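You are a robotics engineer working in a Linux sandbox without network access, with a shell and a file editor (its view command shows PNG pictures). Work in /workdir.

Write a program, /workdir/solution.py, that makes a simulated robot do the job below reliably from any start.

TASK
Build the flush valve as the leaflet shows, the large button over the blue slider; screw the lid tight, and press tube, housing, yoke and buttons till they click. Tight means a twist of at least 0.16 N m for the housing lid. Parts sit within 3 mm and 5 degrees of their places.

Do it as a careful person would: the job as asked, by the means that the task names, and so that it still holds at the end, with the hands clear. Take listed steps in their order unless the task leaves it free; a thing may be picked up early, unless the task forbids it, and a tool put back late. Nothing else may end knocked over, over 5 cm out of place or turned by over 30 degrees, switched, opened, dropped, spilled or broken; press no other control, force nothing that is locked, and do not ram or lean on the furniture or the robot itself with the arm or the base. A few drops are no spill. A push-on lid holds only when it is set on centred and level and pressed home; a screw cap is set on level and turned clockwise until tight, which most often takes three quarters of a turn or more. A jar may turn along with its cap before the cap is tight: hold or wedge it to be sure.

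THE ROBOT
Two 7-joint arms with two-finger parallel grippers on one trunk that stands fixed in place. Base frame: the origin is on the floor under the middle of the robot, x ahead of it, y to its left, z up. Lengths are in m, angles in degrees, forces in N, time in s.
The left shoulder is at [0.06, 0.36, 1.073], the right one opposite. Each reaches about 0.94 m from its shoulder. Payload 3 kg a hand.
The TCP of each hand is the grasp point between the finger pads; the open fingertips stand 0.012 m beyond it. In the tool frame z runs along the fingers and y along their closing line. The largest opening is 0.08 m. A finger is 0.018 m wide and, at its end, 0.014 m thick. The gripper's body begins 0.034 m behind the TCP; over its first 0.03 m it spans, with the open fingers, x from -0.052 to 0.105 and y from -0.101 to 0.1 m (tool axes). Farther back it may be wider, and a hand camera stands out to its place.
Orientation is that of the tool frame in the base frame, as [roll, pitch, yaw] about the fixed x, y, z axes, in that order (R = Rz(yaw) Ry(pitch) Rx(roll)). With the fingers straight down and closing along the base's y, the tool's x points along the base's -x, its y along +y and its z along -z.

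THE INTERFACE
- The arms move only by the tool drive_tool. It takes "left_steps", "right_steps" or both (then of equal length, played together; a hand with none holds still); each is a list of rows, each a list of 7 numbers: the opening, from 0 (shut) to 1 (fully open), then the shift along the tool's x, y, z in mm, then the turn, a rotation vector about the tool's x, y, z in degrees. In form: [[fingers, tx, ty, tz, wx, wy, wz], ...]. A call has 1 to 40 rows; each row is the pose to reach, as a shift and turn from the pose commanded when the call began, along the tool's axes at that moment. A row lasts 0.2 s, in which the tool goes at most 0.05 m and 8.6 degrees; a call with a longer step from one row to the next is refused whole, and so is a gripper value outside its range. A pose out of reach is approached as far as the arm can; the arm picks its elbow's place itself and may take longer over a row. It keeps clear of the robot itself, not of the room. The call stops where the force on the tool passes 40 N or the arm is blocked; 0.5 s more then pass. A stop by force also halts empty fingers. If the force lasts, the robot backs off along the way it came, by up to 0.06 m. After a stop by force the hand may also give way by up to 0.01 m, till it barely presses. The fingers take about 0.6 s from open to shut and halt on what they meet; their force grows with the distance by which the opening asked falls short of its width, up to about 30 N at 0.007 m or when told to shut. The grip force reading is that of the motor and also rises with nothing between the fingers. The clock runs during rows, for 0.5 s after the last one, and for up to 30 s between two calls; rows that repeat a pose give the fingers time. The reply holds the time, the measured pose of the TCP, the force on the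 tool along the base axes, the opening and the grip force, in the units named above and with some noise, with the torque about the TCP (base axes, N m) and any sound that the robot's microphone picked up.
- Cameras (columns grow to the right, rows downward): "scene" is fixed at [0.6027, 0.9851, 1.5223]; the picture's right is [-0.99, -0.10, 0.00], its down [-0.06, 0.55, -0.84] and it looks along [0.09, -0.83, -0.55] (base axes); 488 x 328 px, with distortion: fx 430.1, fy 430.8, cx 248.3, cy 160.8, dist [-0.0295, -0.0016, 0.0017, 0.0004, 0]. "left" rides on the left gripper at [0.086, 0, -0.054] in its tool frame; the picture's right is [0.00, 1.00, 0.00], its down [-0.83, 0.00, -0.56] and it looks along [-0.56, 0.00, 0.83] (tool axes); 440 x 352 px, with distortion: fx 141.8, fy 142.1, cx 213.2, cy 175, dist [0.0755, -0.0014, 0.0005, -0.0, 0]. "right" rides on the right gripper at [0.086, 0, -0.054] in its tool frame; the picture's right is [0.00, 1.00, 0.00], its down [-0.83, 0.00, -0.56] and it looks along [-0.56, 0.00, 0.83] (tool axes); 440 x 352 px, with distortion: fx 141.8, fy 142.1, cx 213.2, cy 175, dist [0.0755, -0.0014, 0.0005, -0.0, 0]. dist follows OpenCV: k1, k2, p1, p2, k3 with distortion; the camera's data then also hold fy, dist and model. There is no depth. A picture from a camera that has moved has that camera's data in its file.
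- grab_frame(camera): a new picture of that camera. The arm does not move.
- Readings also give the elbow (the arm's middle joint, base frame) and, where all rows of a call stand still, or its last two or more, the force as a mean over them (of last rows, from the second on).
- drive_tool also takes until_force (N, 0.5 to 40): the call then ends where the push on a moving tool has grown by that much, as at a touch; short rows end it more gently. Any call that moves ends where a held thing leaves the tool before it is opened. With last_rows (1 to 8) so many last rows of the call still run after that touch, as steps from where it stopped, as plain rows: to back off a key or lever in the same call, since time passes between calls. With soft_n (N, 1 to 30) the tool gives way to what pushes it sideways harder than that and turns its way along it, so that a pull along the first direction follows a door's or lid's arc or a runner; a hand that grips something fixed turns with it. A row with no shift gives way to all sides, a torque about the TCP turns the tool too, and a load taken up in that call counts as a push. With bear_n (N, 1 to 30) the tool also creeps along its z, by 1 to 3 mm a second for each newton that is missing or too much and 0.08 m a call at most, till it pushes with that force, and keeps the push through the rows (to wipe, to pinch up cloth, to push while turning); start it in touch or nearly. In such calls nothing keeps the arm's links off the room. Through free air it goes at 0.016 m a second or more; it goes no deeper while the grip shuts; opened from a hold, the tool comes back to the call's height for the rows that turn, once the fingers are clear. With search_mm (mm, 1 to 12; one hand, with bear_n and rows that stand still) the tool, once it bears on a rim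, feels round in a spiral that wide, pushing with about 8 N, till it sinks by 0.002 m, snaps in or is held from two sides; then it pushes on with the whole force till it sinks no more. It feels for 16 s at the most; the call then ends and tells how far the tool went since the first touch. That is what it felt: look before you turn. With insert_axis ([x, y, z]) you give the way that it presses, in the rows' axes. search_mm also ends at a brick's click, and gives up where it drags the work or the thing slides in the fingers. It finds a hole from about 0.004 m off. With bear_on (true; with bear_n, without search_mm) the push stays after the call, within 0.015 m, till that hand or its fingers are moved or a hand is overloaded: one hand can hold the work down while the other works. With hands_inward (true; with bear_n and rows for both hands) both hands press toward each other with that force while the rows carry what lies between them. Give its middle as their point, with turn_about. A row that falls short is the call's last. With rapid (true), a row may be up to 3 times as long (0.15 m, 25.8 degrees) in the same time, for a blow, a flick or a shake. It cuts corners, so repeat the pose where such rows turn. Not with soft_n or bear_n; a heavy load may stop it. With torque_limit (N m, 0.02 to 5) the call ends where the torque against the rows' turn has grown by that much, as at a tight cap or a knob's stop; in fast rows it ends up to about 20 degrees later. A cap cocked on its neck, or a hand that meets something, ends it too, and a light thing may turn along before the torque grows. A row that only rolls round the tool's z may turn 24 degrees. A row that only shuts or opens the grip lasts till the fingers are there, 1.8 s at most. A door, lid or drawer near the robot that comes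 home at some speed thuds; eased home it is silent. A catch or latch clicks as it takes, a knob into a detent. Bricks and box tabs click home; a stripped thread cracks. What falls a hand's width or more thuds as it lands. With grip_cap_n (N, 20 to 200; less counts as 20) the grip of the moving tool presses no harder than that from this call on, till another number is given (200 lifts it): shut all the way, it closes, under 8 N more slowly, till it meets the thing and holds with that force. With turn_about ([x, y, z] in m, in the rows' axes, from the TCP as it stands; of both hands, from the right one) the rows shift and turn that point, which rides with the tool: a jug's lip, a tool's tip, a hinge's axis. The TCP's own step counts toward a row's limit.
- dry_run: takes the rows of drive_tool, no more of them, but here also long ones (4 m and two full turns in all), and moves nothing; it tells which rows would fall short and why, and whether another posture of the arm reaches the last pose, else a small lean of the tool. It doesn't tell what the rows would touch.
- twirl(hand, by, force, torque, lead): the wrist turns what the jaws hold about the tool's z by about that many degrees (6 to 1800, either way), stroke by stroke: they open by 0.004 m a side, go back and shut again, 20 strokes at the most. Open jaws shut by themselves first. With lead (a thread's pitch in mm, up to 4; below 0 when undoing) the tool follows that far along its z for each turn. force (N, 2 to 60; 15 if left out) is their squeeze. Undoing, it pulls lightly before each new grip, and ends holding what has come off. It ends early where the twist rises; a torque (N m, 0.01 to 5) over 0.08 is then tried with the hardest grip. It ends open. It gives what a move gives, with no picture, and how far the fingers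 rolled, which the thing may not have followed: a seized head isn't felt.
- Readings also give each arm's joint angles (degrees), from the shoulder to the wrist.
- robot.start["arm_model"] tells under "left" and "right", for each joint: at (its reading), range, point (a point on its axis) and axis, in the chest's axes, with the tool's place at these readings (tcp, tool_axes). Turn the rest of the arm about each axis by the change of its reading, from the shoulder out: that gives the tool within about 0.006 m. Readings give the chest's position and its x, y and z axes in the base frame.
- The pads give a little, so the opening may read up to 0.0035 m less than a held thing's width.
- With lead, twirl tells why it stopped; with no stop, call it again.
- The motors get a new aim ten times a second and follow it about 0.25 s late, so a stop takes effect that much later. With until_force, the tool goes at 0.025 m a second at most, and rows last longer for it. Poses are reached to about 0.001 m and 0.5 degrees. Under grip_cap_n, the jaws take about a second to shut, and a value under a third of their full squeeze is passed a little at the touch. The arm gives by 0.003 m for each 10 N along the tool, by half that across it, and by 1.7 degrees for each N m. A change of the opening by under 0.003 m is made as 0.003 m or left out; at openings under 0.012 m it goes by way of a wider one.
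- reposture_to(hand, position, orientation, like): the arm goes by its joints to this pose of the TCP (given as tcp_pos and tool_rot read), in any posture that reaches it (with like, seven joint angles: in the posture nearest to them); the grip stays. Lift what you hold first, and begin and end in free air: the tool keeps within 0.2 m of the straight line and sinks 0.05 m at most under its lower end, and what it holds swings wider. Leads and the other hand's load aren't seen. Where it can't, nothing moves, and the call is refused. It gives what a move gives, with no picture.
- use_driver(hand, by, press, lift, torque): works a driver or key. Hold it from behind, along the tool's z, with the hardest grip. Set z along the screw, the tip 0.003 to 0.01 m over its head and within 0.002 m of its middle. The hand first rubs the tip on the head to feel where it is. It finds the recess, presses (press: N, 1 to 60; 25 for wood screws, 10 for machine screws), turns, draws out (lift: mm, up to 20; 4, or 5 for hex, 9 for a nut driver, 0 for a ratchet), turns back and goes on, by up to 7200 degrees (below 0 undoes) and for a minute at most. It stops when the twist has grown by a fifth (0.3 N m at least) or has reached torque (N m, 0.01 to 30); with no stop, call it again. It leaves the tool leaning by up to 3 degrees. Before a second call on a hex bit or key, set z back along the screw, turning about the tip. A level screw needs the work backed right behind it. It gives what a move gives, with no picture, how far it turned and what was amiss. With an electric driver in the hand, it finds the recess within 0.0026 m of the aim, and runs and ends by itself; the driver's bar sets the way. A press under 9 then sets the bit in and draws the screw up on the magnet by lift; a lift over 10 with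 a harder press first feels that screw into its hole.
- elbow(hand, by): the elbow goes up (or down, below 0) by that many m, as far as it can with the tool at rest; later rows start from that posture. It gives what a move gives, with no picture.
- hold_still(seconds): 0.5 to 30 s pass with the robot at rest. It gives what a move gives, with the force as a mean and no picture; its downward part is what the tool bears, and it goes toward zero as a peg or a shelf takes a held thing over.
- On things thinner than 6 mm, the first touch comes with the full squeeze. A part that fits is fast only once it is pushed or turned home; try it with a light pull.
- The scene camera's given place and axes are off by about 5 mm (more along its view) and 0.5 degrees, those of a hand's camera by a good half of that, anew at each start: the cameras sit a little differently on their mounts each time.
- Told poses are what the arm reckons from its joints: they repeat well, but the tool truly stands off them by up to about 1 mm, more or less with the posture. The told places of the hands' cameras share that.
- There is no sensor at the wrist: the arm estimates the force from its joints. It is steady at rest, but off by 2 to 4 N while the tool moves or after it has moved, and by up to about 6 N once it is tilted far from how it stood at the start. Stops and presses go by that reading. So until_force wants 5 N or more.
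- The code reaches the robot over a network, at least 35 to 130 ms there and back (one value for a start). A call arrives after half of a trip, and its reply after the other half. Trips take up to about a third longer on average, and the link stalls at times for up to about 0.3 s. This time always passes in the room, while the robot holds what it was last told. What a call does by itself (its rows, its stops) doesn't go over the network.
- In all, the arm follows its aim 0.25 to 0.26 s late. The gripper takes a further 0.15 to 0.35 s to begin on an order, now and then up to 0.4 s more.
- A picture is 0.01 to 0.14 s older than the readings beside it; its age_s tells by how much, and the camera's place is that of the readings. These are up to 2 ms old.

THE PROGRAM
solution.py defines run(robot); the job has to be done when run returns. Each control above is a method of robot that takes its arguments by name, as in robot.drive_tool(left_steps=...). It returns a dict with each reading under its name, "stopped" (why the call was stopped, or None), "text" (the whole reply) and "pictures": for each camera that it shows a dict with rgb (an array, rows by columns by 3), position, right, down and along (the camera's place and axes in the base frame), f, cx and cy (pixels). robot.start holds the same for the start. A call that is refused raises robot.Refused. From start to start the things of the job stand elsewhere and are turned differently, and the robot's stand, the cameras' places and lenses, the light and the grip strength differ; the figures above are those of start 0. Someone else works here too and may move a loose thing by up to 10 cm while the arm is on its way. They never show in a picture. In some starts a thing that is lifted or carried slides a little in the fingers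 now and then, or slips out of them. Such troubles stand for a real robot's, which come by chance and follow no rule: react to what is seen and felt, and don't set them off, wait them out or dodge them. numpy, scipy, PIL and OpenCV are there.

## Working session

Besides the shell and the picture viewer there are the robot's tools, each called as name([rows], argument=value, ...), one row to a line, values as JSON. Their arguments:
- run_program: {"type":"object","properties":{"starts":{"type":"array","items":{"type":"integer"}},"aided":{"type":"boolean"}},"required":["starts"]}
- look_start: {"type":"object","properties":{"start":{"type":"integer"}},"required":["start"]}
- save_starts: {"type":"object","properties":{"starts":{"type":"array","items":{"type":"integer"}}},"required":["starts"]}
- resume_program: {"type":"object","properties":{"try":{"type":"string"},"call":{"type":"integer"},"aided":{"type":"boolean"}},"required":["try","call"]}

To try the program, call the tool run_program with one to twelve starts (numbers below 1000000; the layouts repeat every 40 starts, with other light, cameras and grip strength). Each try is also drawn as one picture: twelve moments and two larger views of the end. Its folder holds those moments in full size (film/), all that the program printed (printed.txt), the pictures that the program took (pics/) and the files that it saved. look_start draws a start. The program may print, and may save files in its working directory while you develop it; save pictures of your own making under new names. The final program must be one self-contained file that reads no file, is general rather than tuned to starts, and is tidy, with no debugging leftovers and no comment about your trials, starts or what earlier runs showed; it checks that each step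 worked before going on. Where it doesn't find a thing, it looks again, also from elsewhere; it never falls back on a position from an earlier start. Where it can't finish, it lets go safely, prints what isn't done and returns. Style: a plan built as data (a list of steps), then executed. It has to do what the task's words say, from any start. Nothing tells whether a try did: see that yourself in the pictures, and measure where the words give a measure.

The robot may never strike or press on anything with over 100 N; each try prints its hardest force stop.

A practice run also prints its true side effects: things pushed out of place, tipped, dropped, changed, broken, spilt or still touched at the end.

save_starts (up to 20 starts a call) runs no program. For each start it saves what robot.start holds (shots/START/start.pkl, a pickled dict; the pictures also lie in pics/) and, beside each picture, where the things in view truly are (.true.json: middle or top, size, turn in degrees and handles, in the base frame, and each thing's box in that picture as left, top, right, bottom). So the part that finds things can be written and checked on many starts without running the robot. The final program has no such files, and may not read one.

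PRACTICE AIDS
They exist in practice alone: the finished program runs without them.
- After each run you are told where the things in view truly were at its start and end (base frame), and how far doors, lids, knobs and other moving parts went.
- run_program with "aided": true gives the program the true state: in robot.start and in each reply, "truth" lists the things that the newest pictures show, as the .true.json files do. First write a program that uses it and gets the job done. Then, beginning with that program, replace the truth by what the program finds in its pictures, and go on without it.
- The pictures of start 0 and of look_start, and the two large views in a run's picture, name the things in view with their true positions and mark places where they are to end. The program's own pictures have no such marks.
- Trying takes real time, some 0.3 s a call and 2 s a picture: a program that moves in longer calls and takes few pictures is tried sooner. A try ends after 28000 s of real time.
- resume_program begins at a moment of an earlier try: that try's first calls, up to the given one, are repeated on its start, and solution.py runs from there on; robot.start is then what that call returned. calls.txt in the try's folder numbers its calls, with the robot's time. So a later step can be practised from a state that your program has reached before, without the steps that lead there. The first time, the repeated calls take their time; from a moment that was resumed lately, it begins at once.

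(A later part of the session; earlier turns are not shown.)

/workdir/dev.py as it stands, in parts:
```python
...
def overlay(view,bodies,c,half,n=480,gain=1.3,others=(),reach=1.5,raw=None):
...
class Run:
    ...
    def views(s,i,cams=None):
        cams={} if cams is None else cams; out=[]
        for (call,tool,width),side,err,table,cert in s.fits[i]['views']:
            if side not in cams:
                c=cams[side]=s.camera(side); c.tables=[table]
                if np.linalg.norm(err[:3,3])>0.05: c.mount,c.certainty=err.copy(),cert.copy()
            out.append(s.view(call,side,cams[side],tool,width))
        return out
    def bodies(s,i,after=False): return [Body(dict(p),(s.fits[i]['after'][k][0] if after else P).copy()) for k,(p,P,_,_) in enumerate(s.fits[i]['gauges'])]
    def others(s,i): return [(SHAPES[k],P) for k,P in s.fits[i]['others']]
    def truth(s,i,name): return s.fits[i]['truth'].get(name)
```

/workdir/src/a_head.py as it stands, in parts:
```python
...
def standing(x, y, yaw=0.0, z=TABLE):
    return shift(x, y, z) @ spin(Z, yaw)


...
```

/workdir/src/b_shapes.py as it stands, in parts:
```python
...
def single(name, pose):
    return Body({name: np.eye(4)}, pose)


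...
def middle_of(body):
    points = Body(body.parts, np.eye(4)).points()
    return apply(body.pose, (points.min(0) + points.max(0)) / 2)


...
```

run_program(starts=[53,56,57,58], aided=true)

```text
start 53: the program ran to its end; ended at 1033 s after 541 calls; force stops 0; side effects: none; picture: runs/026_start53/film.png
truly, at the start (base frame, m): valve seat middle [0.7, -0.066, 0.761], turned -91.0 degrees; valve seal middle [0.715, 0.097, 0.748], turned -104.0 degrees; ring float middle [0.574, 0.01, 0.757], turned -122.0 degrees; guide post middle [0.811, -0.374, 0.788], turned -123.0 degrees; level slider middle [0.734, -0.151, 0.752], turned -106.0 degrees; guide post middle [0.782, -0.419, 0.788], turned -123.0 degrees; level slider middle [0.727, -0.191, 0.752], turned -99.0 degrees; lift tube middle [0.845, -0.322, 0.804], turned -123.0 degrees; valve housing middle [0.811, 0.0, 0.785], turned -82.0 degrees; housing lid middle [0.713, 0.216, 0.748], turned -125.0 degrees; button yoke middle [0.607, -0.467, 0.752], turned -131.0 degrees; large push button middle [0.782, -0.119, 0.749], turned -90.0 degrees; small push button middle [0.802, -0.243, 0.749], turned -67.0 degrees
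truly, at the end (base frame, m): valve seat middle [0.716, -0.056, 0.761], turned 63.0 degrees; level slider middle [0.697, -0.092, 0.83], turned -118.0 degrees; level slider middle [0.735, -0.021, 0.83], turned -118.0 degrees; valve housing middle [0.716, -0.056, 0.819], turned 62.0 degrees; housing lid middle [0.716, -0.056, 0.86], turned -3.0 degrees; button yoke middle [0.716, -0.056, 0.889], turned 62.0 degrees; large push button middle [0.71, -0.067, 0.902], turned -119.0 degrees; small push button middle [0.725, -0.04, 0.902], turned -117.0 degrees; post stand middle [0.813, -0.37, 0.754], turned -123.0 degrees
install: the housing has slipped out of the fingers
install: the yoke has to be taken anew
install: the large button has moved
install: the large button has moved
install: the small button has slipped out of the fingers

start 56: the program ran to its end; ended at 1023 s after 545 calls; force stops 0; side effects: none; picture: runs/026_start56/film.png
truly, at the start (base frame, m): valve seat middle [0.724, -0.041, 0.761], turned -65.0 degrees; valve seal middle [0.602, -0.005, 0.748], turned -82.0 degrees; ring float middle [0.634, 0.114, 0.757], turned -95.0 degrees; guide post middle [0.81, -0.299, 0.788], turned -104.0 degrees; level slider middle [0.658, -0.167, 0.752], turned -118.0 degrees; guide post middle [0.796, -0.351, 0.788], turned -104.0 degrees; level slider middle [0.575, -0.303, 0.752], turned -65.0 degrees; lift tube middle [0.825, -0.238, 0.804], turned -104.0 degrees; valve housing middle [0.839, 0.112, 0.785], turned -71.0 degrees; housing lid middle [0.68, 0.255, 0.748], turned -61.0 degrees; button yoke middle [0.649, -0.461, 0.752], turned -70.0 degrees; large push button middle [0.72, -0.174, 0.749], turned -95.0 degrees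; small push button middle [0.713, -0.285, 0.749], turned -112.0 degrees; post stand middle [0.811, -0.295, 0.754], turned -104.0 degrees
truly, at the end (base frame, m): valve seat middle [0.747, -0.03, 0.761], turned -127.0 degrees; level slider middle [0.722, -0.062, 0.83], turned -128.0 degrees; valve housing middle [0.747, -0.03, 0.819], turned -128.0 degrees; housing lid middle [0.747, -0.03, 0.86], turned -153.0 degrees; button yoke middle [0.747, -0.03, 0.889], turned -128.0 degrees; large push button middle [0.755, -0.02, 0.902], turned -129.0 degrees; small push button middle [0.736, -0.044, 0.902], turned -128.0 degrees; post stand middle [0.811, -0.295, 0.754], turned -104.0 degrees; worn cartridge middle [0.815, 0.92, 0.777], turned -110.0 degrees

start 57: the program ran to its end; ended at 933 s after 511 calls; force stops 0; side effects: none; picture: runs/026_start57/film.png
truly, at the start (base frame, m): valve seat middle [0.736, -0.043, 0.761], turned -67.0 degrees; valve seal middle [0.616, -0.08, 0.748], turned -80.0 degrees; ring float middle [0.641, 0.119, 0.757], turned -76.0 degrees; guide post middle [0.802, -0.287, 0.788], turned -80.0 degrees; level slider middle [0.723, -0.18, 0.752], turned -89.0 degrees; guide post middle [0.811, -0.34, 0.788], turned -80.0 degrees; level slider middle [0.64, -0.263, 0.752], turned -64.0 degrees; lift tube middle [0.79, -0.226, 0.804], turned -80.0 degrees; valve housing middle [0.731, 0.096, 0.785], turned -83.0 degrees; housing lid middle [0.677, 0.231, 0.748], turned -105.0 degrees; button yoke middle [0.659, -0.457, 0.752], turned -86.0 degrees; large push button middle [0.659, -0.165, 0.749], turned -48.0 degrees; small push button middle [0.66, -0.335, 0.749], turned -92.0 degrees; post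 stand middle [0.801, -0.283, 0.754], turned -80.0 degrees
truly, at the end (base frame, m): valve seat middle [0.758, -0.033, 0.761], turned -109.0 degrees; valve seal middle [0.758, -0.033, 0.782], turned -130.0 degrees; ring float middle [0.758, -0.033, 0.813], turned -141.0 degrees; level slider middle [0.771, 0.005, 0.83], turned -109.0 degrees; level slider middle [0.744, -0.071, 0.83], turned -110.0 degrees; valve housing middle [0.758, -0.033, 0.819], turned -109.0 degrees; housing lid middle [0.758, -0.033, 0.86], turned -162.0 degrees; button yoke middle [0.758, -0.033, 0.889], turned -109.0 degrees; large push button middle [0.762, -0.021, 0.902], turned -110.0 degrees; small push button middle [0.752, -0.05, 0.902], turned -110.0 degrees; post stand middle [0.801, -0.283, 0.754], turned -80.0 degrees
install: the small button is not where it was

start 58: the program ran to its end; ended at 928 s after 514 calls; force stops 0; side effects: none; picture: runs/026_start58/film.png
truly, at the start (base frame, m): valve seat middle [0.731, -0.041, 0.761], turned -117.0 degrees; valve seal middle [0.598, 0.064, 0.748], turned -115.0 degrees; ring float middle [0.588, 0.146, 0.757], turned -65.0 degrees; guide post middle [0.825, -0.296, 0.788], turned -80.0 degrees; level slider middle [0.568, -0.137, 0.752], turned -108.0 degrees; guide post middle [0.834, -0.35, 0.788], turned -80.0 degrees; level slider middle [0.598, -0.302, 0.752], turned -106.0 degrees; lift tube middle [0.814, -0.235, 0.804], turned -80.0 degrees; valve housing middle [0.802, 0.18, 0.785], turned -94.0 degrees; housing lid middle [0.595, 0.275, 0.748], turned -105.0 degrees; button yoke middle [0.606, -0.436, 0.752], turned -67.0 degrees; large push button middle [0.664, -0.169,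 0.749], turned -95.0 degrees; small push button middle [0.73, -0.224, 0.749], turned -69.0 degrees; post stand middle [0.824, -0.292, 0.754], turned -80.0 degrees
truly, at the end (base frame, m): valve seat middle [0.692, -0.025, 0.761], turned -164.0 degrees; valve seal middle [0.692, -0.026, 0.782], turned -178.0 degrees; level slider middle [0.653, -0.036, 0.83], turned -164.0 degrees; valve housing middle [0.692, -0.025, 0.819], turned -164.0 degrees; large push button middle [0.704, -0.022, 0.902], turned -164.0 degrees; small push button middle [0.675, -0.03, 0.902], turned -164.0 degrees; post stand middle [0.824, -0.292, 0.754], turned -80.0 degrees
inspect: the seat is not where it was
```

```bash
cd /workdir; grep -v "^   #" runs/026_start53/trace.txt | cut -c1-190 | awk '/FACE_YOKE/{c++} c>=1' | grep -v "cam \|SETTLE" | head -70; grep -h divider runs/026_start5[678]/trace.txt
```

```text
FACE_YOKE  cpu109
  fit668 v410x4 yoke at[0.6062, -0.4663, 0.74] -131.1 t0 moved[-0.6, -0.3, 0.0][0.0, 0.0, -0.6] sc0.73 err[-0.8, 0.7, 0.4] yaw-0 tilt0 
  divider 0.81 err[-0.8, 0.7, 0.4] yaw-0 tilt0
  divider 0.12 err[-0.8, 0.7, 0.4] yaw180 tilt0
TAKE yoke right cost 2.4 lean 24 cpu109
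  fit669 v413x1 yoke at[0.6065, -0.4663, 0.74] -130.8 t0 moved[0.3, 0.1, 0.0][0.0, 0.0, 0.3] sc0.81 err[-0.5, 0.7, 0.4] yaw0 tilt0 best0 of[81, 15]
  fit671 v413x1 yoke at[0.6065, -0.4663, 0.74] -130.8 t0 moved[-0.0, -0.0, 0.0][0.0, 0.0, -0.0] sc0.81 err[-0.5, 0.7, 0.4] yaw0 tilt0 
  fit672 v415x1 yoke at[0.6068, -0.4661, 0.74] -130.9 t0 moved[0.2, 0.2, 0.0][0.0, 0.0, -0.0] sc0.87 err[-0.2, 0.9, 0.4] yaw0 tilt0 best0 of[87, 14]
  fit674 v415x1 yoke at[0.6068, -0.4661, 0.74] -130.9 t0 moved[0.0, -0.0, 0.0][0.0, 0.0, -0.0] sc0.88 err[-0.2, 0.9, 0.4] yaw0 tilt0 
  fit675 v419x1 yoke at[0.6066, -0.4667, 0.7398] -130.9 t1 moved[-0.4, -0.4, -0.2][-0.0, -1.0, 0.0] sc0.84 err[-0.3, 0.5, -0.8] yaw0 tilt0 
INSERT yoke cpu109
!!MISHAP the yoke has to be taken anew
SET_DOWN   cpu109
FACE_YOKE  cpu110
  fit676 v435x4 yoke at[0.6112, -0.4699, 0.74] -135.3 t0 moved[-0.2, -0.1, 0.0][0.0, 0.0, -0.3] sc0.74 err[-0.8, 0.1, 0.4] yaw-0 tilt0 
  divider 0.88 err[-0.8, 0.1, 0.4] yaw-0 tilt0
  divider 0.10 err[-0.8, 0.1, 0.4] yaw180 tilt0
TAKE yoke right cost 2.4 lean 24 cpu110
  fit677 v439x1 yoke at[0.6114, -0.4695, 0.74] -134.8 t0 moved[0.2, 0.4, 0.0][0.0, 0.0, 0.4] sc0.84 err[-0.6, 0.5, 0.4] yaw0 tilt0 best0 of[83, 9]
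  fit679 v439x1 yoke at[0.6114, -0.4695, 0.74] -134.8 t0 moved[-0.0, 0.0, 0.0][0.0, 0.0, 0.0] sc0.84 err[-0.6, 0.5, 0.4] yaw0 tilt0 
  fit680 v441x1 yoke at[0.6117, -0.4696, 0.74] -135.1 t0 moved[0.4, -0.1, 0.0][0.0, 0.0, -0.3] sc0.88 err[-0.3, 0.4, 0.4] yaw-0 tilt0 best0 of[87, 15]
  fit682 v441x1 yoke at[0.6117, -0.4696, 0.74] -135.1 t0 moved[-0.0, -0.0, 0.0][0.0, 0.0, 0.0] sc0.88 err[-0.3, 0.4, 0.4] yaw-0 tilt0 
  fit683 v445x1 yoke at[0.6116, -0.4697, 0.7394] -135.1 t0 moved[-0.1, -0.1, -0.6][0.0, 0.1, -0.0] sc0.83 err[-0.4, 0.3, -1.2] yaw-0 tilt0 
INSERT yoke cpu110
  fit684 v449x1 yoke at[0.7155, -0.0574, 0.9088] 62.0 t0 moved[-0.2, -0.2, 0.3][-0.0, -0.4, 0.0] sc0.80 err[-0.6, -0.5, -0.8] yaw0 tilt0 best0 of[80, 74, 66, 53, 51, 54, 49, 51, 43, 41]
  fit694 v449x1 seat..green slider at[0.7361, -0.0214, 0.8185] -117.9 t0 moved[0.5, -0.4, 0.0][0.0, 0.0, -0.1] sc0.60 err[38.1, 70.6, 0.3] yaw0 tilt0 
VERIFY yoke cpu111
  fit695 v461x3 seat..yoke at[0.7159, -0.0564, 0.8765] 61.9 t0 moved[-0.3, 0.6, 0.0][0.0, 0.0, -0.1] sc0.70 err[-1.1, -0.4, -0.1] yaw-0 tilt0 
  fit696 v461x3 seat..green slider at[0.7354, -0.0206, 0.8185] -118.1 t0 moved[-0.0, -0.1, 0.0][0.0, 0.0, -0.1] sc0.75 err[-0.6, -0.6, 0.3] yaw-0 tilt0 
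  fit696 v461x3 yoke at[0.7161, -0.0562, 0.8755] 62.0 t0 moved[0.2, 0.2, -1.0][-0.3, 0.3, 0.1] sc0.76 err[-0.9, -0.1, -1.1] yaw-0 tilt0 
PRESS yoke cpu112
TAKE large button right cost 4.0 lean 8 cpu113
  fit698 v463x1 large button at[0.7851, -0.1188, 0.74] 0.2 t0 moved[3.3, -0.1, 0.0][0.0, 0.0, 0.3] sc0.56 err[3.1, 0.2, -0.0] yaw90 tilt0 best1 of[45, 55]
  fit699 v463x1 large button at[0.7851, -0.119, 0.74] 0.4 t0 moved[-0.0, -0.1, 0.0][0.0, 0.0, 0.3] sc0.55 err[3.1, 0.0, -0.0] yaw90 tilt0 
!!MISHAP the large button has moved
TAKE large button right cost 4.7 lean 8 cpu113
  fit701 v465x1 large button at[0.784, -0.1193, 0.74] 91.3 t0 moved[-1.1, -0.3, 0.0][0.0, 0.0, 0.8] sc0.61 err[2.0, -0.3, -0.0] yaw-179 tilt0 best1 of[57, 60]
  fit702 v465x1 large button at[0.784, -0.1193, 0.74] 91.6 t0 moved[0.0, 0.0, 0.0][0.0, 0.0, 0.4] sc0.61 err[2.0, -0.3, -0.0] yaw-178 tilt0 
!!MISHAP the large button has moved
TAKE large button right cost 3.4 lean 8 cpu113
  fit703 v467x1 large button at[0.784, -0.1189, 0.74] 92.0 t0 moved[-0.0, 0.4, 0.0][0.0, 0.0, 0.3] sc0.61 err[2.0, 0.1, -0.0] yaw-178 tilt0 best0 of[61, 48]
  fit705 v467x1 large button at[0.7841, -0.1188, 0.74] 91.9 t0 moved[0.1, 0.1, 0.0][0.0, 0.0, -0.1] sc0.59 err[2.1, 0.2, -0.0] yaw-178 tilt0 
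  fit706 v469x1 large button at[0.7834, -0.1184, 0.74] 90.1 t0 moved[-0.6, 0.5, 0.0][0.0, 0.0, -1.7] sc0.66 err[1.4, 0.6, -0.0] yaw-180 tilt0 best0 of[66, 32]
  fit708 v469x1 large button at[0.781, -0.1184, 0.74] 90.5 t0 moved[-2.5, -0.0, 0.0][0.0, 0.0, 0.3] sc0.73 err[-1.0, 0.6, -0.0] yaw-180 tilt0 
  fit709 v473x1 large button at[0.7814, -0.1184, 0.7395] 91.0 t1 moved[0.5, 0.0, -0.5][-1.4, -0.0, -0.0] sc0.40 err[-0.8, 0.6, -0.6] yaw-179 tilt0 
INSERT large button cpu113
  fit710 v476x1 large button at[0.7106, -0.0664, 0.9137] 61.8 t0 moved[0.1, -0.1, 0.2][-0.4, -0.0, -0.0] sc0.76 err[-0.5, 0.7, -0.4] yaw-179 tilt1 best0 of[76, 37, 24, 32]
  fit714 v476x1 seat..yoke at[0.7166, -0.0556, 0.8765] 63.4 t0 moved[0.5, 0.6, 0.0][0.0, 0.0, 1.5] sc0.58 err[-0.4, 0.4, -0.1] yaw1 tilt0 
VERIFY large button cpu114
  fit715 v487x3 seat..large button at[0.7096, -0.0672, 0.893] 62.1 t0 moved[-0.7, -0.1, 0.0][0.0, 0.0, 0.1] sc0.67 err[-0.4, -0.2, -0.1] yaw-179 tilt0 
  fit716 v487x3 seat..yoke at[0.7153, -0.0563, 0.8765] 62.1 t0 moved[-0.0, 0.0, 0.0][0.0, 0.0, 0.0] sc0.70 err[-0.7, -0.3, -0.1] yaw0 tilt0 
  fit716 v487x3 large button at[0.7097, -0.0666, 0.8923] 62.9 t0 moved[0.1, 0.6, -0.7][-0.4, 0.0, 0.8] sc0.71 err[-0.4, 0.4, -0.8] yaw-178 tilt0 
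PRESS large button cpu115
TAKE small button right cost 1.3 lean 0 cpu116
  fit717 v489x1 small button at[0.8014, -0.2415, 0.74] -67.2 t0 moved[0.1, 1.2, 0.0][0.0, 0.0, -0.3] sc0.85 err[-0.6, 1.5, -0.0] yaw-0 tilt0 best0 of[85, 49]
  fit719 v489x1 small button at[0.8014, -0.2415, 0.74] -67.2 t0 moved[0.0, -0.0, 0.0][0.0, 0.0, -0.0] sc0.85 err[-0.6, 1.5, -0.0] yaw-0 tilt0 
  fit720 v491x1 small button at[0.8013, -0.2419, 0.74] -66.1 t0 moved[-0.1, -0.4, 0.0][0.0, 0.0, 1.1] sc0.88 err[-0.7, 1.1, -0.0] yaw1 tilt0 best0 of[88, 39]
  fit722 v491x1 small button at[0.8013, -0.2418, 0.74] -66.0 t0 moved[-0.0, 0.0, 0.0][0.0, 0.0, 0.1] sc0.88 err[-0.7, 1.2, -0.0] yaw1 tilt0 
  fit723 v495x1 small button at[0.8008, -0.242, 0.7401] -66.1 t1 moved[-0.0, 0.0, 0.1][-0.0, 0.6, 0.0] sc0.86 err[-1.1, 0.9, 0.1] yaw-0 tilt0 
INSERT small button cpu116
!!MISHAP the small button has slipped out of the fingers
RELOCATE small button cpu116
SEEK    cpu116
!!TRUTH #501 small button is 19 mm off, at [0.787, -0.201, 0.749] yaw -40.0 tilt 0
  fit820 v507x4 small button at[0.7859, -0.2013, 0.74] 138.8 t0 moved[-0.0, -0.0, 0.0][0.0, 0.0, -0.4] sc0.92 err[-1.1, -0.3, -0.0] yaw179 tilt0 best0 of[92, 93, 63, 57, 68, 83, 85, 86, 27, 
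SEEK    cpu122
  fit922 v515x4 small button at[0.7861, -0.2012, 0.74] 137.3 t0 moved[0.2, 0.1, 0.0][0.0, 0.0, -1.5] sc0.76 err[-0.9, -0.2, -0.0] yaw177 tilt0 best8 of[76, 88, 27, 32, 38, 51, 58, 85, 76, 0,
TAKE small button right cost 1.2 lean 0 cpu127
  fit928 v518x1 small button at[0.7868, -0.2014, 0.74] 140.7 t0 moved[0.7, -0.3, 0.0][0.0, 0.0, 3.5] sc0.86 err[-0.2, -0.4, -0.0] yaw-179 tilt0 best0 of[86, 53]
  fit930 v518x1 small button at[0.7868, -0.2015, 0.74] 141.1 t0 moved[0.0, -0.0, 0.0][0.0, 0.0, 0.4] sc0.86 err[-0.2, -0.5, -0.0] yaw-179 tilt0 
  divider 0.61 err[-0.6, -0.2, 0.4] yaw0 tilt0
  divider 0.12 err[-0.6, -0.2, 0.4] yaw-180 tilt0
  divider 0.87 err[0.2, 0.6, 0.4] yaw-0 tilt0
  divider -0.06 err[0.2, 0.6, 0.4] yaw180 tilt0
  divider 0.73 err[-0.0, -0.6, 0.4] yaw-1 tilt0
  divider 0.19 err[-0.0, -0.6, 0.4] yaw179 tilt0
```

View /workdir/runs/026_start53/film.png

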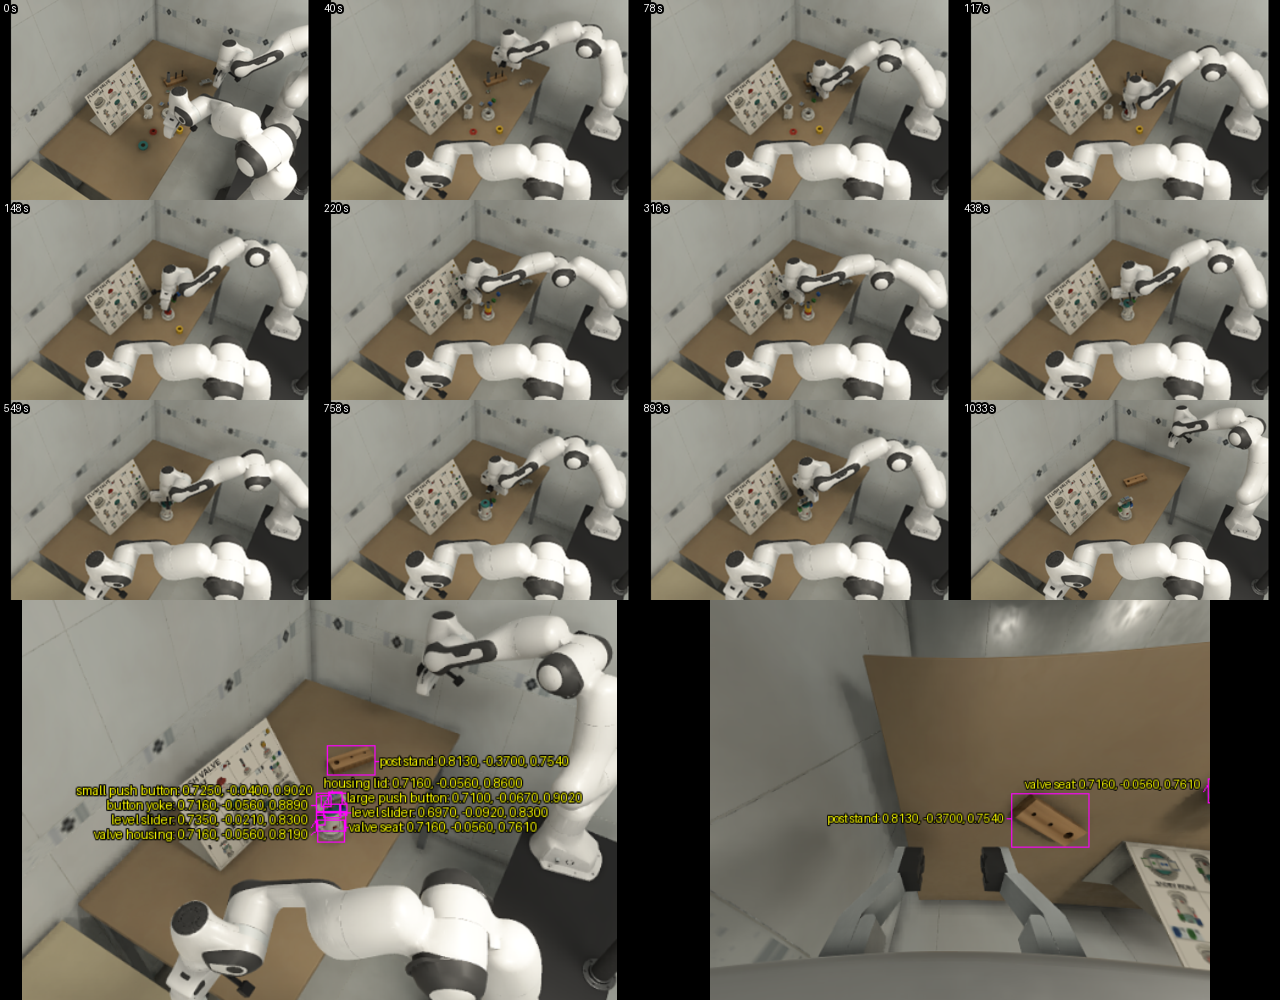

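```bash
cd /workdir && cat > t11.py <<'EOF'
from dev import *
r=Run('026_start53'); ims=[]
for i in (697,698,700,703,706,708):
    v=r.views(i)[0]; b=r.bodies(i,True); t=r.truth(i,'large button')[0]
    tb=single('large button',standing(*t['centre'][:2],t['yaw']))
    ims.append(np.vstack([np.array(overlay(v,x,middle_of(tb),0.035,n=200,others=r.others(i))) for x in (b,[tb],[])])); print(i,r.fits[i]['after'][0][1])
Image.fromarray(np.hstack(ims)).save('tmp/a.png')
EOF
python3 t11.py
```

```text
697 0.45077062814249685
698 0.5587802318417017
700 0.579533585446362
703 0.6102028200656475
706 0.6636859856253656
708 0.7269952883635981
```

View /workdir/tmp/a.png

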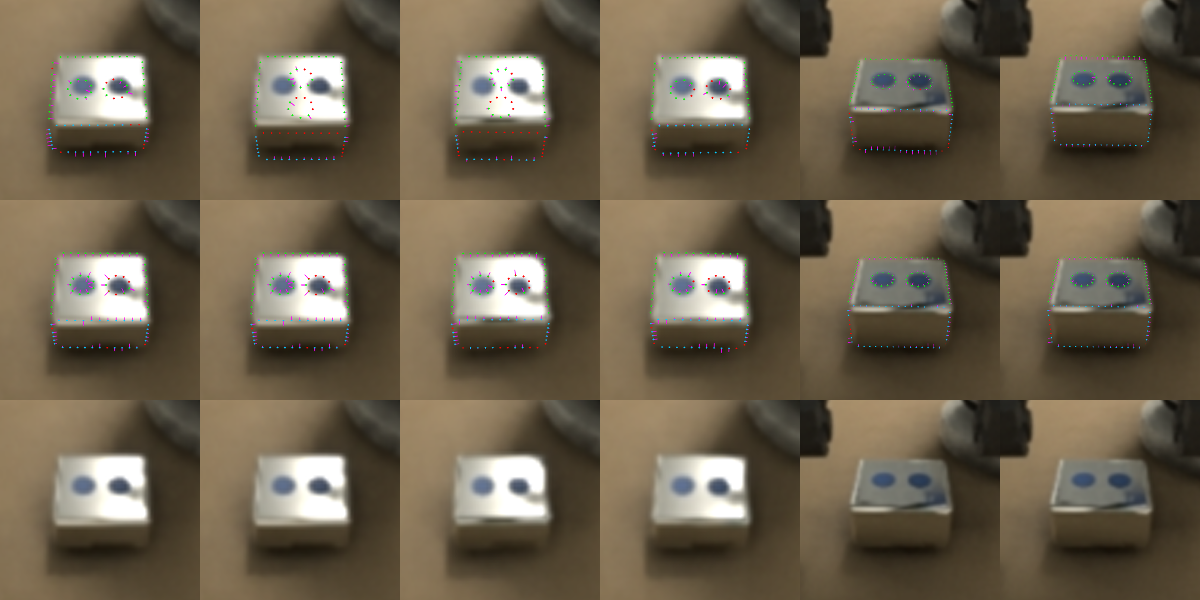

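```bash
cd /workdir; ls; wc -l src/*.py; cat build.sh; ls runs 2>/dev/null | tail -5
```

```text
__pycache__
build.sh
dev.py
dims.py
exp
old
p1.py
pics
rec.py
runs
shots
solution.py
src
start0
t10.py
t11.py
t12.py
t13.py
t14.py
t15.py
t2.py
t3.py
t4.py
t5.py
t6.py
t7.py
t8.py
t9.py
tmp
tools.py
   83 src/a_head.py
  152 src/b_shapes.py
  115 src/c_view.py
   52 src/d_find.py
  128 src/e_fit.py
  215 src/f_arm.py
  278 src/g_plan.py
  480 src/h_job.py
 1503 total
#!/bin/bash
cd /workdir
if [ "$1" = final ]; then cat src/[a-z]_*.py > solution.py; else cat src/[a-z]_*.py $1 rec.py > solution.py; fi
python3 -m py_compile solution.py && python3 -m pyflakes solution.py 2>/dev/null | head; wc -l solution.py
025_start3
026_start53
026_start56
026_start57
026_start58
```

```bash
cd /workdir; cat src/a_head.py src/b_shapes.py src/c_view.py
```

```text
import copy
import itertools
from dataclasses import dataclass, field
from functools import cached_property

import cv2
import numpy as np
from scipy import ndimage
from scipy.linalg import block_diag
from scipy.spatial.transform import Rotation

MM = 1e-3
TABLE, FRONT = 0.74, 0.52     # the table's height, and the x of its front edge
X, Y, Z = np.eye(3)


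# ---------------------------------------------------------------- poses (4 x 4)

def frame(place=(0, 0, 0), axes=np.eye(3)):
    pose = np.eye(4)
    pose[:3, :3], pose[:3, 3] = axes, place
    return pose


def shift(x=0.0, y=0.0, z=0.0):
    return frame((x, y, z))


def spin(axis, degrees=1.0):
    return frame(axes=cv2.Rodrigues(np.radians(np.multiply(axis, degrees), dtype=float))[0])


def inverse(pose):
    return frame(-pose[:3, :3].T @ pose[:3, 3], pose[:3, :3].T)


def apply(pose, points):
    return points @ pose[:3, :3].T + pose[:3, 3]


def turn_of(pose):
    return Rotation.from_matrix(pose[:3, :3]).as_rotvec(degrees=True)


def bearing(vector):
    return np.degrees(np.arctan2(vector[1], vector[0]))


def yaw_of(pose):
    return bearing(pose[:, 0])


def wrap(degrees, period=360):
    return (degrees + period / 2) % period - period / 2


def unit(vectors):
    return vectors / np.maximum(np.linalg.norm(vectors, axis=-1, keepdims=True), 1e-12)


def standing(x, y, yaw=0.0, z=TABLE):
    return shift(x, y, z) @ spin(Z, yaw)


def pointing_down(heading, lean=0.0):
    """Tool axes with the camera looking toward heading; a positive lean points the fingers that way too."""
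    return spin(Z, heading) @ spin(Y, 180 - lean)


def heading_of(pose):
    return wrap(bearing(pose[:, 1]) - 90)


def at_height(pose, z):
    return shift(z=z - pose[2, 3]) @ pose


def distance(one, two):
    return np.linalg.norm(one[:3, 3] - two[:3, 3])


def tilt_of(pose):
    return np.degrees(np.arccos(np.clip(pose[2, 2], -1, 1)))


# ---------------------------------------------------------------- shapes

class Solid:
    """An upright prism, given in mm: round (a diameter) or square-cut (two sides), maybe with a hole."""

    def __init__(self, stuff, low, high, outer, hole=None, at=(0, 0)):
        self.stuff, self.z = stuff, np.array([low, high]) * MM
        self.outer = np.atleast_1d(outer) * MM / 2
        self.hole = None if hole is None else np.atleast_1d(hole) * MM / 2
        self.at = np.array([*at, 0]) * MM

    @staticmethod
    def _crossing(half, origin, rays):
        if len(half) == 1:
            slant = rays[:, 0] ** 2 + rays[:, 1] ** 2
            middle = -(origin[..., 0] * rays[:, 0] + origin[..., 1] * rays[:, 1]) / slant
            square = middle ** 2 - (origin[..., 0] ** 2 + origin[..., 1] ** 2 - half[0] ** 2) / slant
            root = np.sign(square) * np.sqrt(np.abs(square))
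            return middle - root, middle + root
        one, two = (-half - origin[..., :2]) / rays[:, :2], (half - origin[..., :2]) / rays[:, :2]
        near, far = np.minimum(one, two), np.maximum(one, two)
        return np.maximum(near[:, 0], near[:, 1]), np.minimum(far[:, 0], far[:, 1])

    def hit(self, origin, rays):
        """How far each ray goes till it meets the solid, and on which face: 0 end, 1 outside, 2 inside."""
        origin = origin - self.at
        one, two = ((z - origin[..., 2]) / rays[:, 2] for z in self.z)
        enter, leave = self._crossing(self.outer, origin, rays)
        end = np.minimum(one, two)
        far, leave = np.maximum(end, enter), np.minimum(np.maximum(one, two), leave)
        face = (enter > end).astype(int)
        if self.hole is not None:
            enter, wall = self._crossing(self.hole, origin, rays)
            within = (enter < far) & (far < wall)
            far, face = np.where(within, wall, far), np.where(within, 2, face)
        return np.where((far < leave) & (far > 0), far, np.inf), face

    def outline(self, eye, step):
        """Points on the solid's edges and on its contours as seen from eye, with their directions."""
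        lines, points, along = [], [], []
        for half in (self.outer, self.hole):
            if half is None:
                continue
            if len(half) == 1:
                angle = np.linspace(0, 2 * np.pi, max(8, int(2 * np.pi * half[0] / step)), endpoint=False)
                ring = np.stack([np.cos(angle), np.sin(angle), 0 * angle], 1)
                points += [ring * half[0] + Z * z for z in self.z]
                along += [np.cross(Z, ring)] * 2
                away = eye[:2] - self.at[:2]
                corners = []
                if half is self.outer and np.hypot(*away) > half[0]:
                    angle = np.arctan2(away[1], away[0]) + np.array([-1, 1]) * np.arccos(half[0] / np.hypot(*away))
                    corners = np.stack([np.cos(angle), np.sin(angle)], 1) * half[0]
            else:
                corners = np.array([(-1, -1), (1, -1), (1, 1), (-1, 1)]) * half
                lines += [((*corners[k - 1], z), (*corners[k], z)) for k in range(4) for z in self.z]
            lines += [((*corner, self.z[0]), (*corner, self.z[1])) for corner in corners]
        for start, end in np.array(lines):
            count = int(np.linalg.norm(end - start) / step)
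            points.append(start + np.outer((np.arange(count) + 1) / (count + 1), end - start))
            along.append(np.tile(unit(end - start), (count, 1)))
        return np.concatenate(points) + self.at, np.concatenate(along)

    @cached_property
    def points(self):
        return self.outline(10 * X, 2 * MM)[0]


STUFFS = ("table", "wood", "white", "chrome", "dark", "red", "yellow", "teal", "blue", "green", "paper", "hand")
STUFF = {name: index for index, name in enumerate(STUFFS)}

SHAPES = {
    "seat": [Solid("white", 0, 9, 89), Solid("white", 9, 25.5, 56, 36), Solid("white", 25.5, 32.7, 74.5, 36),
             Solid("white", 32.7, 36, 68.5, 60),
             *(Solid("white", 32.7, 42.5, (5, 11.5), at=(29.2 * side, 0)) for side in (-1, 1)),
             *(Solid("white", 32.7, 42.5, (11.5, 5), at=(0, 29.2 * side)) for side in (-1, 1))],
    "seal": [Solid("red", 0, 3.3, 48, 20), Solid("red", 3.3, 15, 30, 20)],
    "tube": [Solid("dark", 0, 12, 18.5), Solid("dark", 12, 17.5, 32), Solid("dark", 17.5, 96, 23.5, 18.6)],
    "float": [Solid("yellow", 0, 33, 43.4, 25)],
    "housing": [Solid("white", 0, 77.5, 57.8, 53),
                *(Solid("white", 27, 43.7, (19, 21.8), (8.8, 8.8), at=(40.9 * side, 0)) for side in (-1, 1)),
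                Solid("white", 77.5, 89.3, 50.7, 44.7)],
    "lid": [Solid("teal", 0, 12, 58.5, 52), Solid("teal", 12, 14.8, 58.5, 25.8)],
    "post": [Solid("dark", 0, 79.8, (7.7, 7.7))],
    "blue slider": [Solid("blue", 0, 23.6, (19.5, 25.8), (9, 9))],
    "green slider": [Solid("green", 0, 23.6, (19.5, 25.8), (9, 9))],
    "yoke": [*(Solid("white", 0, 8, (20, 21.8), (8.4, 8.4), at=(39.9 * side, 0)) for side in (-1, 1)),
             Solid("white", 8, 14, (99.8, 21.8)), Solid("chrome", 14, 17, (63.2, 36)),
             Solid("chrome", 17, 24.8, (38.6, 36), (33, 30.2), at=(-12.3, 0)),
             Solid("chrome", 17, 24.8, (27.6, 36), (22.2, 30.2), at=(17.8, 0))],
    "large button": [Solid("chrome", 0, 17.7, (31.2, 28.2)),
                     *(Solid("blue", 17.7, 17.9, 8, at=(6 * side, 0)) for side in (-1, 1))],
    "small button": [Solid("chrome", 0, 17.7, (20, 28.2)), Solid("green", 17.7, 17.9, 8)],
    "stand": [Solid("wood", 0, 27.6, (170, 60.5))],
    "leaflet foot": [Solid("paper", 0, 1, (420, 60), at=(0, 30))],
    "leaflet": [Solid("paper", 0, min(1.45 * (back + 10), 270), (424, 10), at=(0, back + 5)) for back in range(0, 200, 10)],
}


def kind_of(name):
    return name.split(" #")[0]


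@dataclass(eq=False)
class Body:
    """Parts that move as one, each with its place in the body."""
    parts: dict
    pose: np.ndarray

    def place(self, name):
        return self.pose @ self.parts[name]

    def scene(self):
        return [(SHAPES[kind_of(name)], self.place(name)) for name in self.parts]

    def points(self):
        return np.concatenate([apply(pose, solid.points) for solids, pose in self.scene() for solid in solids])


def single(name, pose):
    return Body({name: np.eye(4)}, pose)


def top_of(*bodies):
    return max(body.points()[:, 2].max() for body in bodies)


def foot_of(body):
    return body.points()[:, 2].min()


def middle_of(body):
    points = Body(body.parts, np.eye(4)).points()
    return apply(body.pose, (points.min(0) + points.max(0)) / 2)


def cast(scene, origin, rays):
    """Trace rays through a scene of (solids, pose) pairs and onto the table: distance, stuff, face, item."""
    with np.errstate(divide="ignore"):
        far = np.where(rays[:, 2] < 0, (TABLE - origin[..., 2]) / rays[:, 2], np.inf)
    stuff, face, item = np.zeros(len(rays), int), np.zeros(len(rays), int), np.full(len(rays), -1)
    for index, (solids, pose) in enumerate(scene):
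        start, ways = apply(inverse(pose), origin), rays @ pose[:3, :3]
        ways = np.where(np.abs(ways) < 1e-6, 1e-6, ways)
        for solid in solids:
            met, side = solid.hit(start, ways)
            nearer = met < far
            far[nearer], face[nearer] = met[nearer], side[nearer]
            stuff[nearer], item[nearer] = STUFF[solid.stuff], index
    return far, stuff, face, item


# ---------------------------------------------------------------- pictures

# Colours are taken relative to the table's, which takes out the light and the camera's colour cast.
COLOURS = {"table": (0.85, 0.85, 0.85), "wood": (0.9, 0.81, 0.71), "white": (1.25, 1.43, 1.74),
           "chrome": (0.9, 1.05, 1.3), "dark": (0.45, 0.5, 0.6), "red": (1.1, 0.5, 0.5),
           "yellow": (1.62, 1.55, 0.76), "teal": (0.44, 1.03, 1.27), "blue": (0.51, 0.88, 1.72),
           "green": (0.62, 1.22, 0.83), "paper": (1.4, 1.55, 1.75), "hand": (0.4, 0.4, 0.5)}
TINTS = {"table": (0, 0.02), "wood": (0.12, -0.2), "white": (-0.12, 0.25), "red": (0.7, -0.35),
         "yellow": (0.07, -0.65), "teal": (-0.6, 0.55), "blue": (-0.3, 0.85), "green": (-0.55, -0.05)}
FACE_SHADES = np.array([1, 0.65, 0.4])
CHROMA = 2.0


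def opponent(rgb):
    red, green, blue = np.moveaxis(np.asarray(rgb), -1, 0)
    return np.stack([(red + green + blue) / 3, CHROMA * (red - green), CHROMA * (blue - (red + green) / 2)], -1)


def fingers(width):
    """The fingers and the palm in the tool frame, a little enlarged: what hides things from the hand's camera."""
    half = width / MM / 2
    return [Solid("hand", -130, -31, (52, 212)),
            *(Solid("hand", low, high, (wide, thick), at=(0, side * (half + inner + thick / 2)))
              for side in (-1, 1)
              for low, high, wide, inner, thick in ((-11, 14, 22, -1, 17), (-22, -6, 24, 1, 22), (-40, -16, 28, 3, 28)))]


class Camera:
    """What holds for all pictures of one hand's camera: its pose on the tool and the colour of the table in it."""

    def __init__(self, picture, tool):
        left, _, right = np.linalg.svd(np.array([picture["right"], picture["down"], picture["along"]]).T)
        self.mount, self.certainty, self.tables = inverse(tool) @ frame(picture["position"], left @ right), np.eye(6), []

    @property
    def table(self):
        return np.median(self.tables, 0)


class View:
    """One picture of a hand's camera; load is the scene of what the hand holds."""

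    def __init__(self, picture, camera, tool, width, load=()):
        self.camera, self.tool, self.hand, self.load = camera, tool, (fingers(width), tool), load
        self.rgb = cv2.GaussianBlur(np.asarray(picture["rgb"], np.float32), (0, 0), 0.6)
        self.focus = np.array([picture["f"], picture.get("fy", picture["f"])])
        self.middle = np.array([picture["cx"], picture["cy"]])
        self.dist = np.array(picture.get("dist", np.zeros(5)), float)
        self.size = np.array(self.rgb.shape[1::-1])

    @property
    def pose(self):
        return self.tool @ self.camera.mount

    @property
    def eye(self):
        return self.pose[:3, 3]

    def _distort(self, x, y):
        k1, k2, p1, p2, k3 = self.dist
        r2 = np.minimum(x * x + y * y, 9)
        gain = 1 + r2 * (k1 + r2 * (k2 + r2 * k3))
        return np.stack([x * gain + 2 * p1 * x * y + p2 * (r2 + 2 * x * x),
                         y * gain + 2 * p2 * x * y + p1 * (r2 + 2 * y * y)], -1)

    def project(self, points):
        seen = apply(inverse(self.pose), points)
        depth = np.maximum(seen[..., 2], 1e-3)
        return self._distort(seen[..., 0] / depth, seen[..., 1] / depth) * self.focus + self.middle

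    def rays(self, pixels):
        flat = cv2.undistortPoints(((pixels - self.middle) / self.focus).reshape(-1, 1, 2), np.eye(3), self.dist)[:, 0]
        return unit(np.column_stack([flat, np.ones(len(flat))])) @ self.pose[:3, :3].T

    def inside(self, pixels, margin=2):
        return np.all((pixels > margin) & (pixels < self.size - 1 - margin), axis=-1)

    @staticmethod
    def sample(image, pixels, how=cv2.INTER_LINEAR):
        """Values of an image at a grid (rows by columns by 2) of pixels."""
        return cv2.remap(image, pixels.astype(np.float32), None, how)

    def table_colour(self):
        """The commonest colour of the work area in this picture."""
        points = np.stack(np.meshgrid(np.arange(0.54, 0.85, 0.006), np.arange(-0.5, 0.35, 0.006), [TABLE]), -1)
        points = points.reshape(-1, 3)
        pixels = self.project(points)
        free = self.inside(pixels) & (cast([self.hand], self.eye, unit(points - self.eye))[3] < 0)
        colours = self.sample(self.rgb, pixels[free][None])[0] + 1
        level = colours.mean(1, keepdims=True)
        tints = colours / level
        tint = np.median(tints, 0)
        for reach in (0.1, 0.05, 0.03):
            tint = np.mean(tints[np.argsort(np.linalg.norm(tints - tint, axis=1))[:int(len(tints) * (0.4 + 4 * reach))]], 0)
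        return tint * np.median(level)

    @cached_property
    def colours(self):
        return opponent((self.rgb + 1) / self.camera.table).astype(np.float32)

    @cached_property
    def shares(self):
        """For each stuff a map of the pixels that look like it; the map of "hand" marks those that the hand leaves free."""
        level, tint = self.colours[..., 0], self.colours[..., 1:] / self.colours[..., :1] / CHROMA
        nearest = np.argmin([((tint - np.float32(each)) ** 2).sum(-1) for each in TINTS.values()], 0)
        looks = {name: nearest == index for index, name in enumerate(TINTS)}
        looks["chrome"] = looks["white"]
        looks["dark"] = looks["white"] & (level < 1.25) | (looks["table"] | looks["wood"]) & (level < 0.45)
        looks["paper"] = ~(looks["table"] & (tint[..., 1] < 0.08) | looks["wood"])
        pixels = np.stack(np.meshgrid(*map(np.arange, self.size)), -1)[::2, ::2]
        free = cast([self.hand, *self.load], self.eye, self.rays(pixels.reshape(-1, 2)))[3] < 0
        looks["hand"] = cv2.resize(free.reshape(pixels.shape[:2]).astype(np.uint8), tuple(self.size)) > 0
        return np.stack([looks[name] & looks["hand"] for name in STUFFS], -1) * np.uint8(255)
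```

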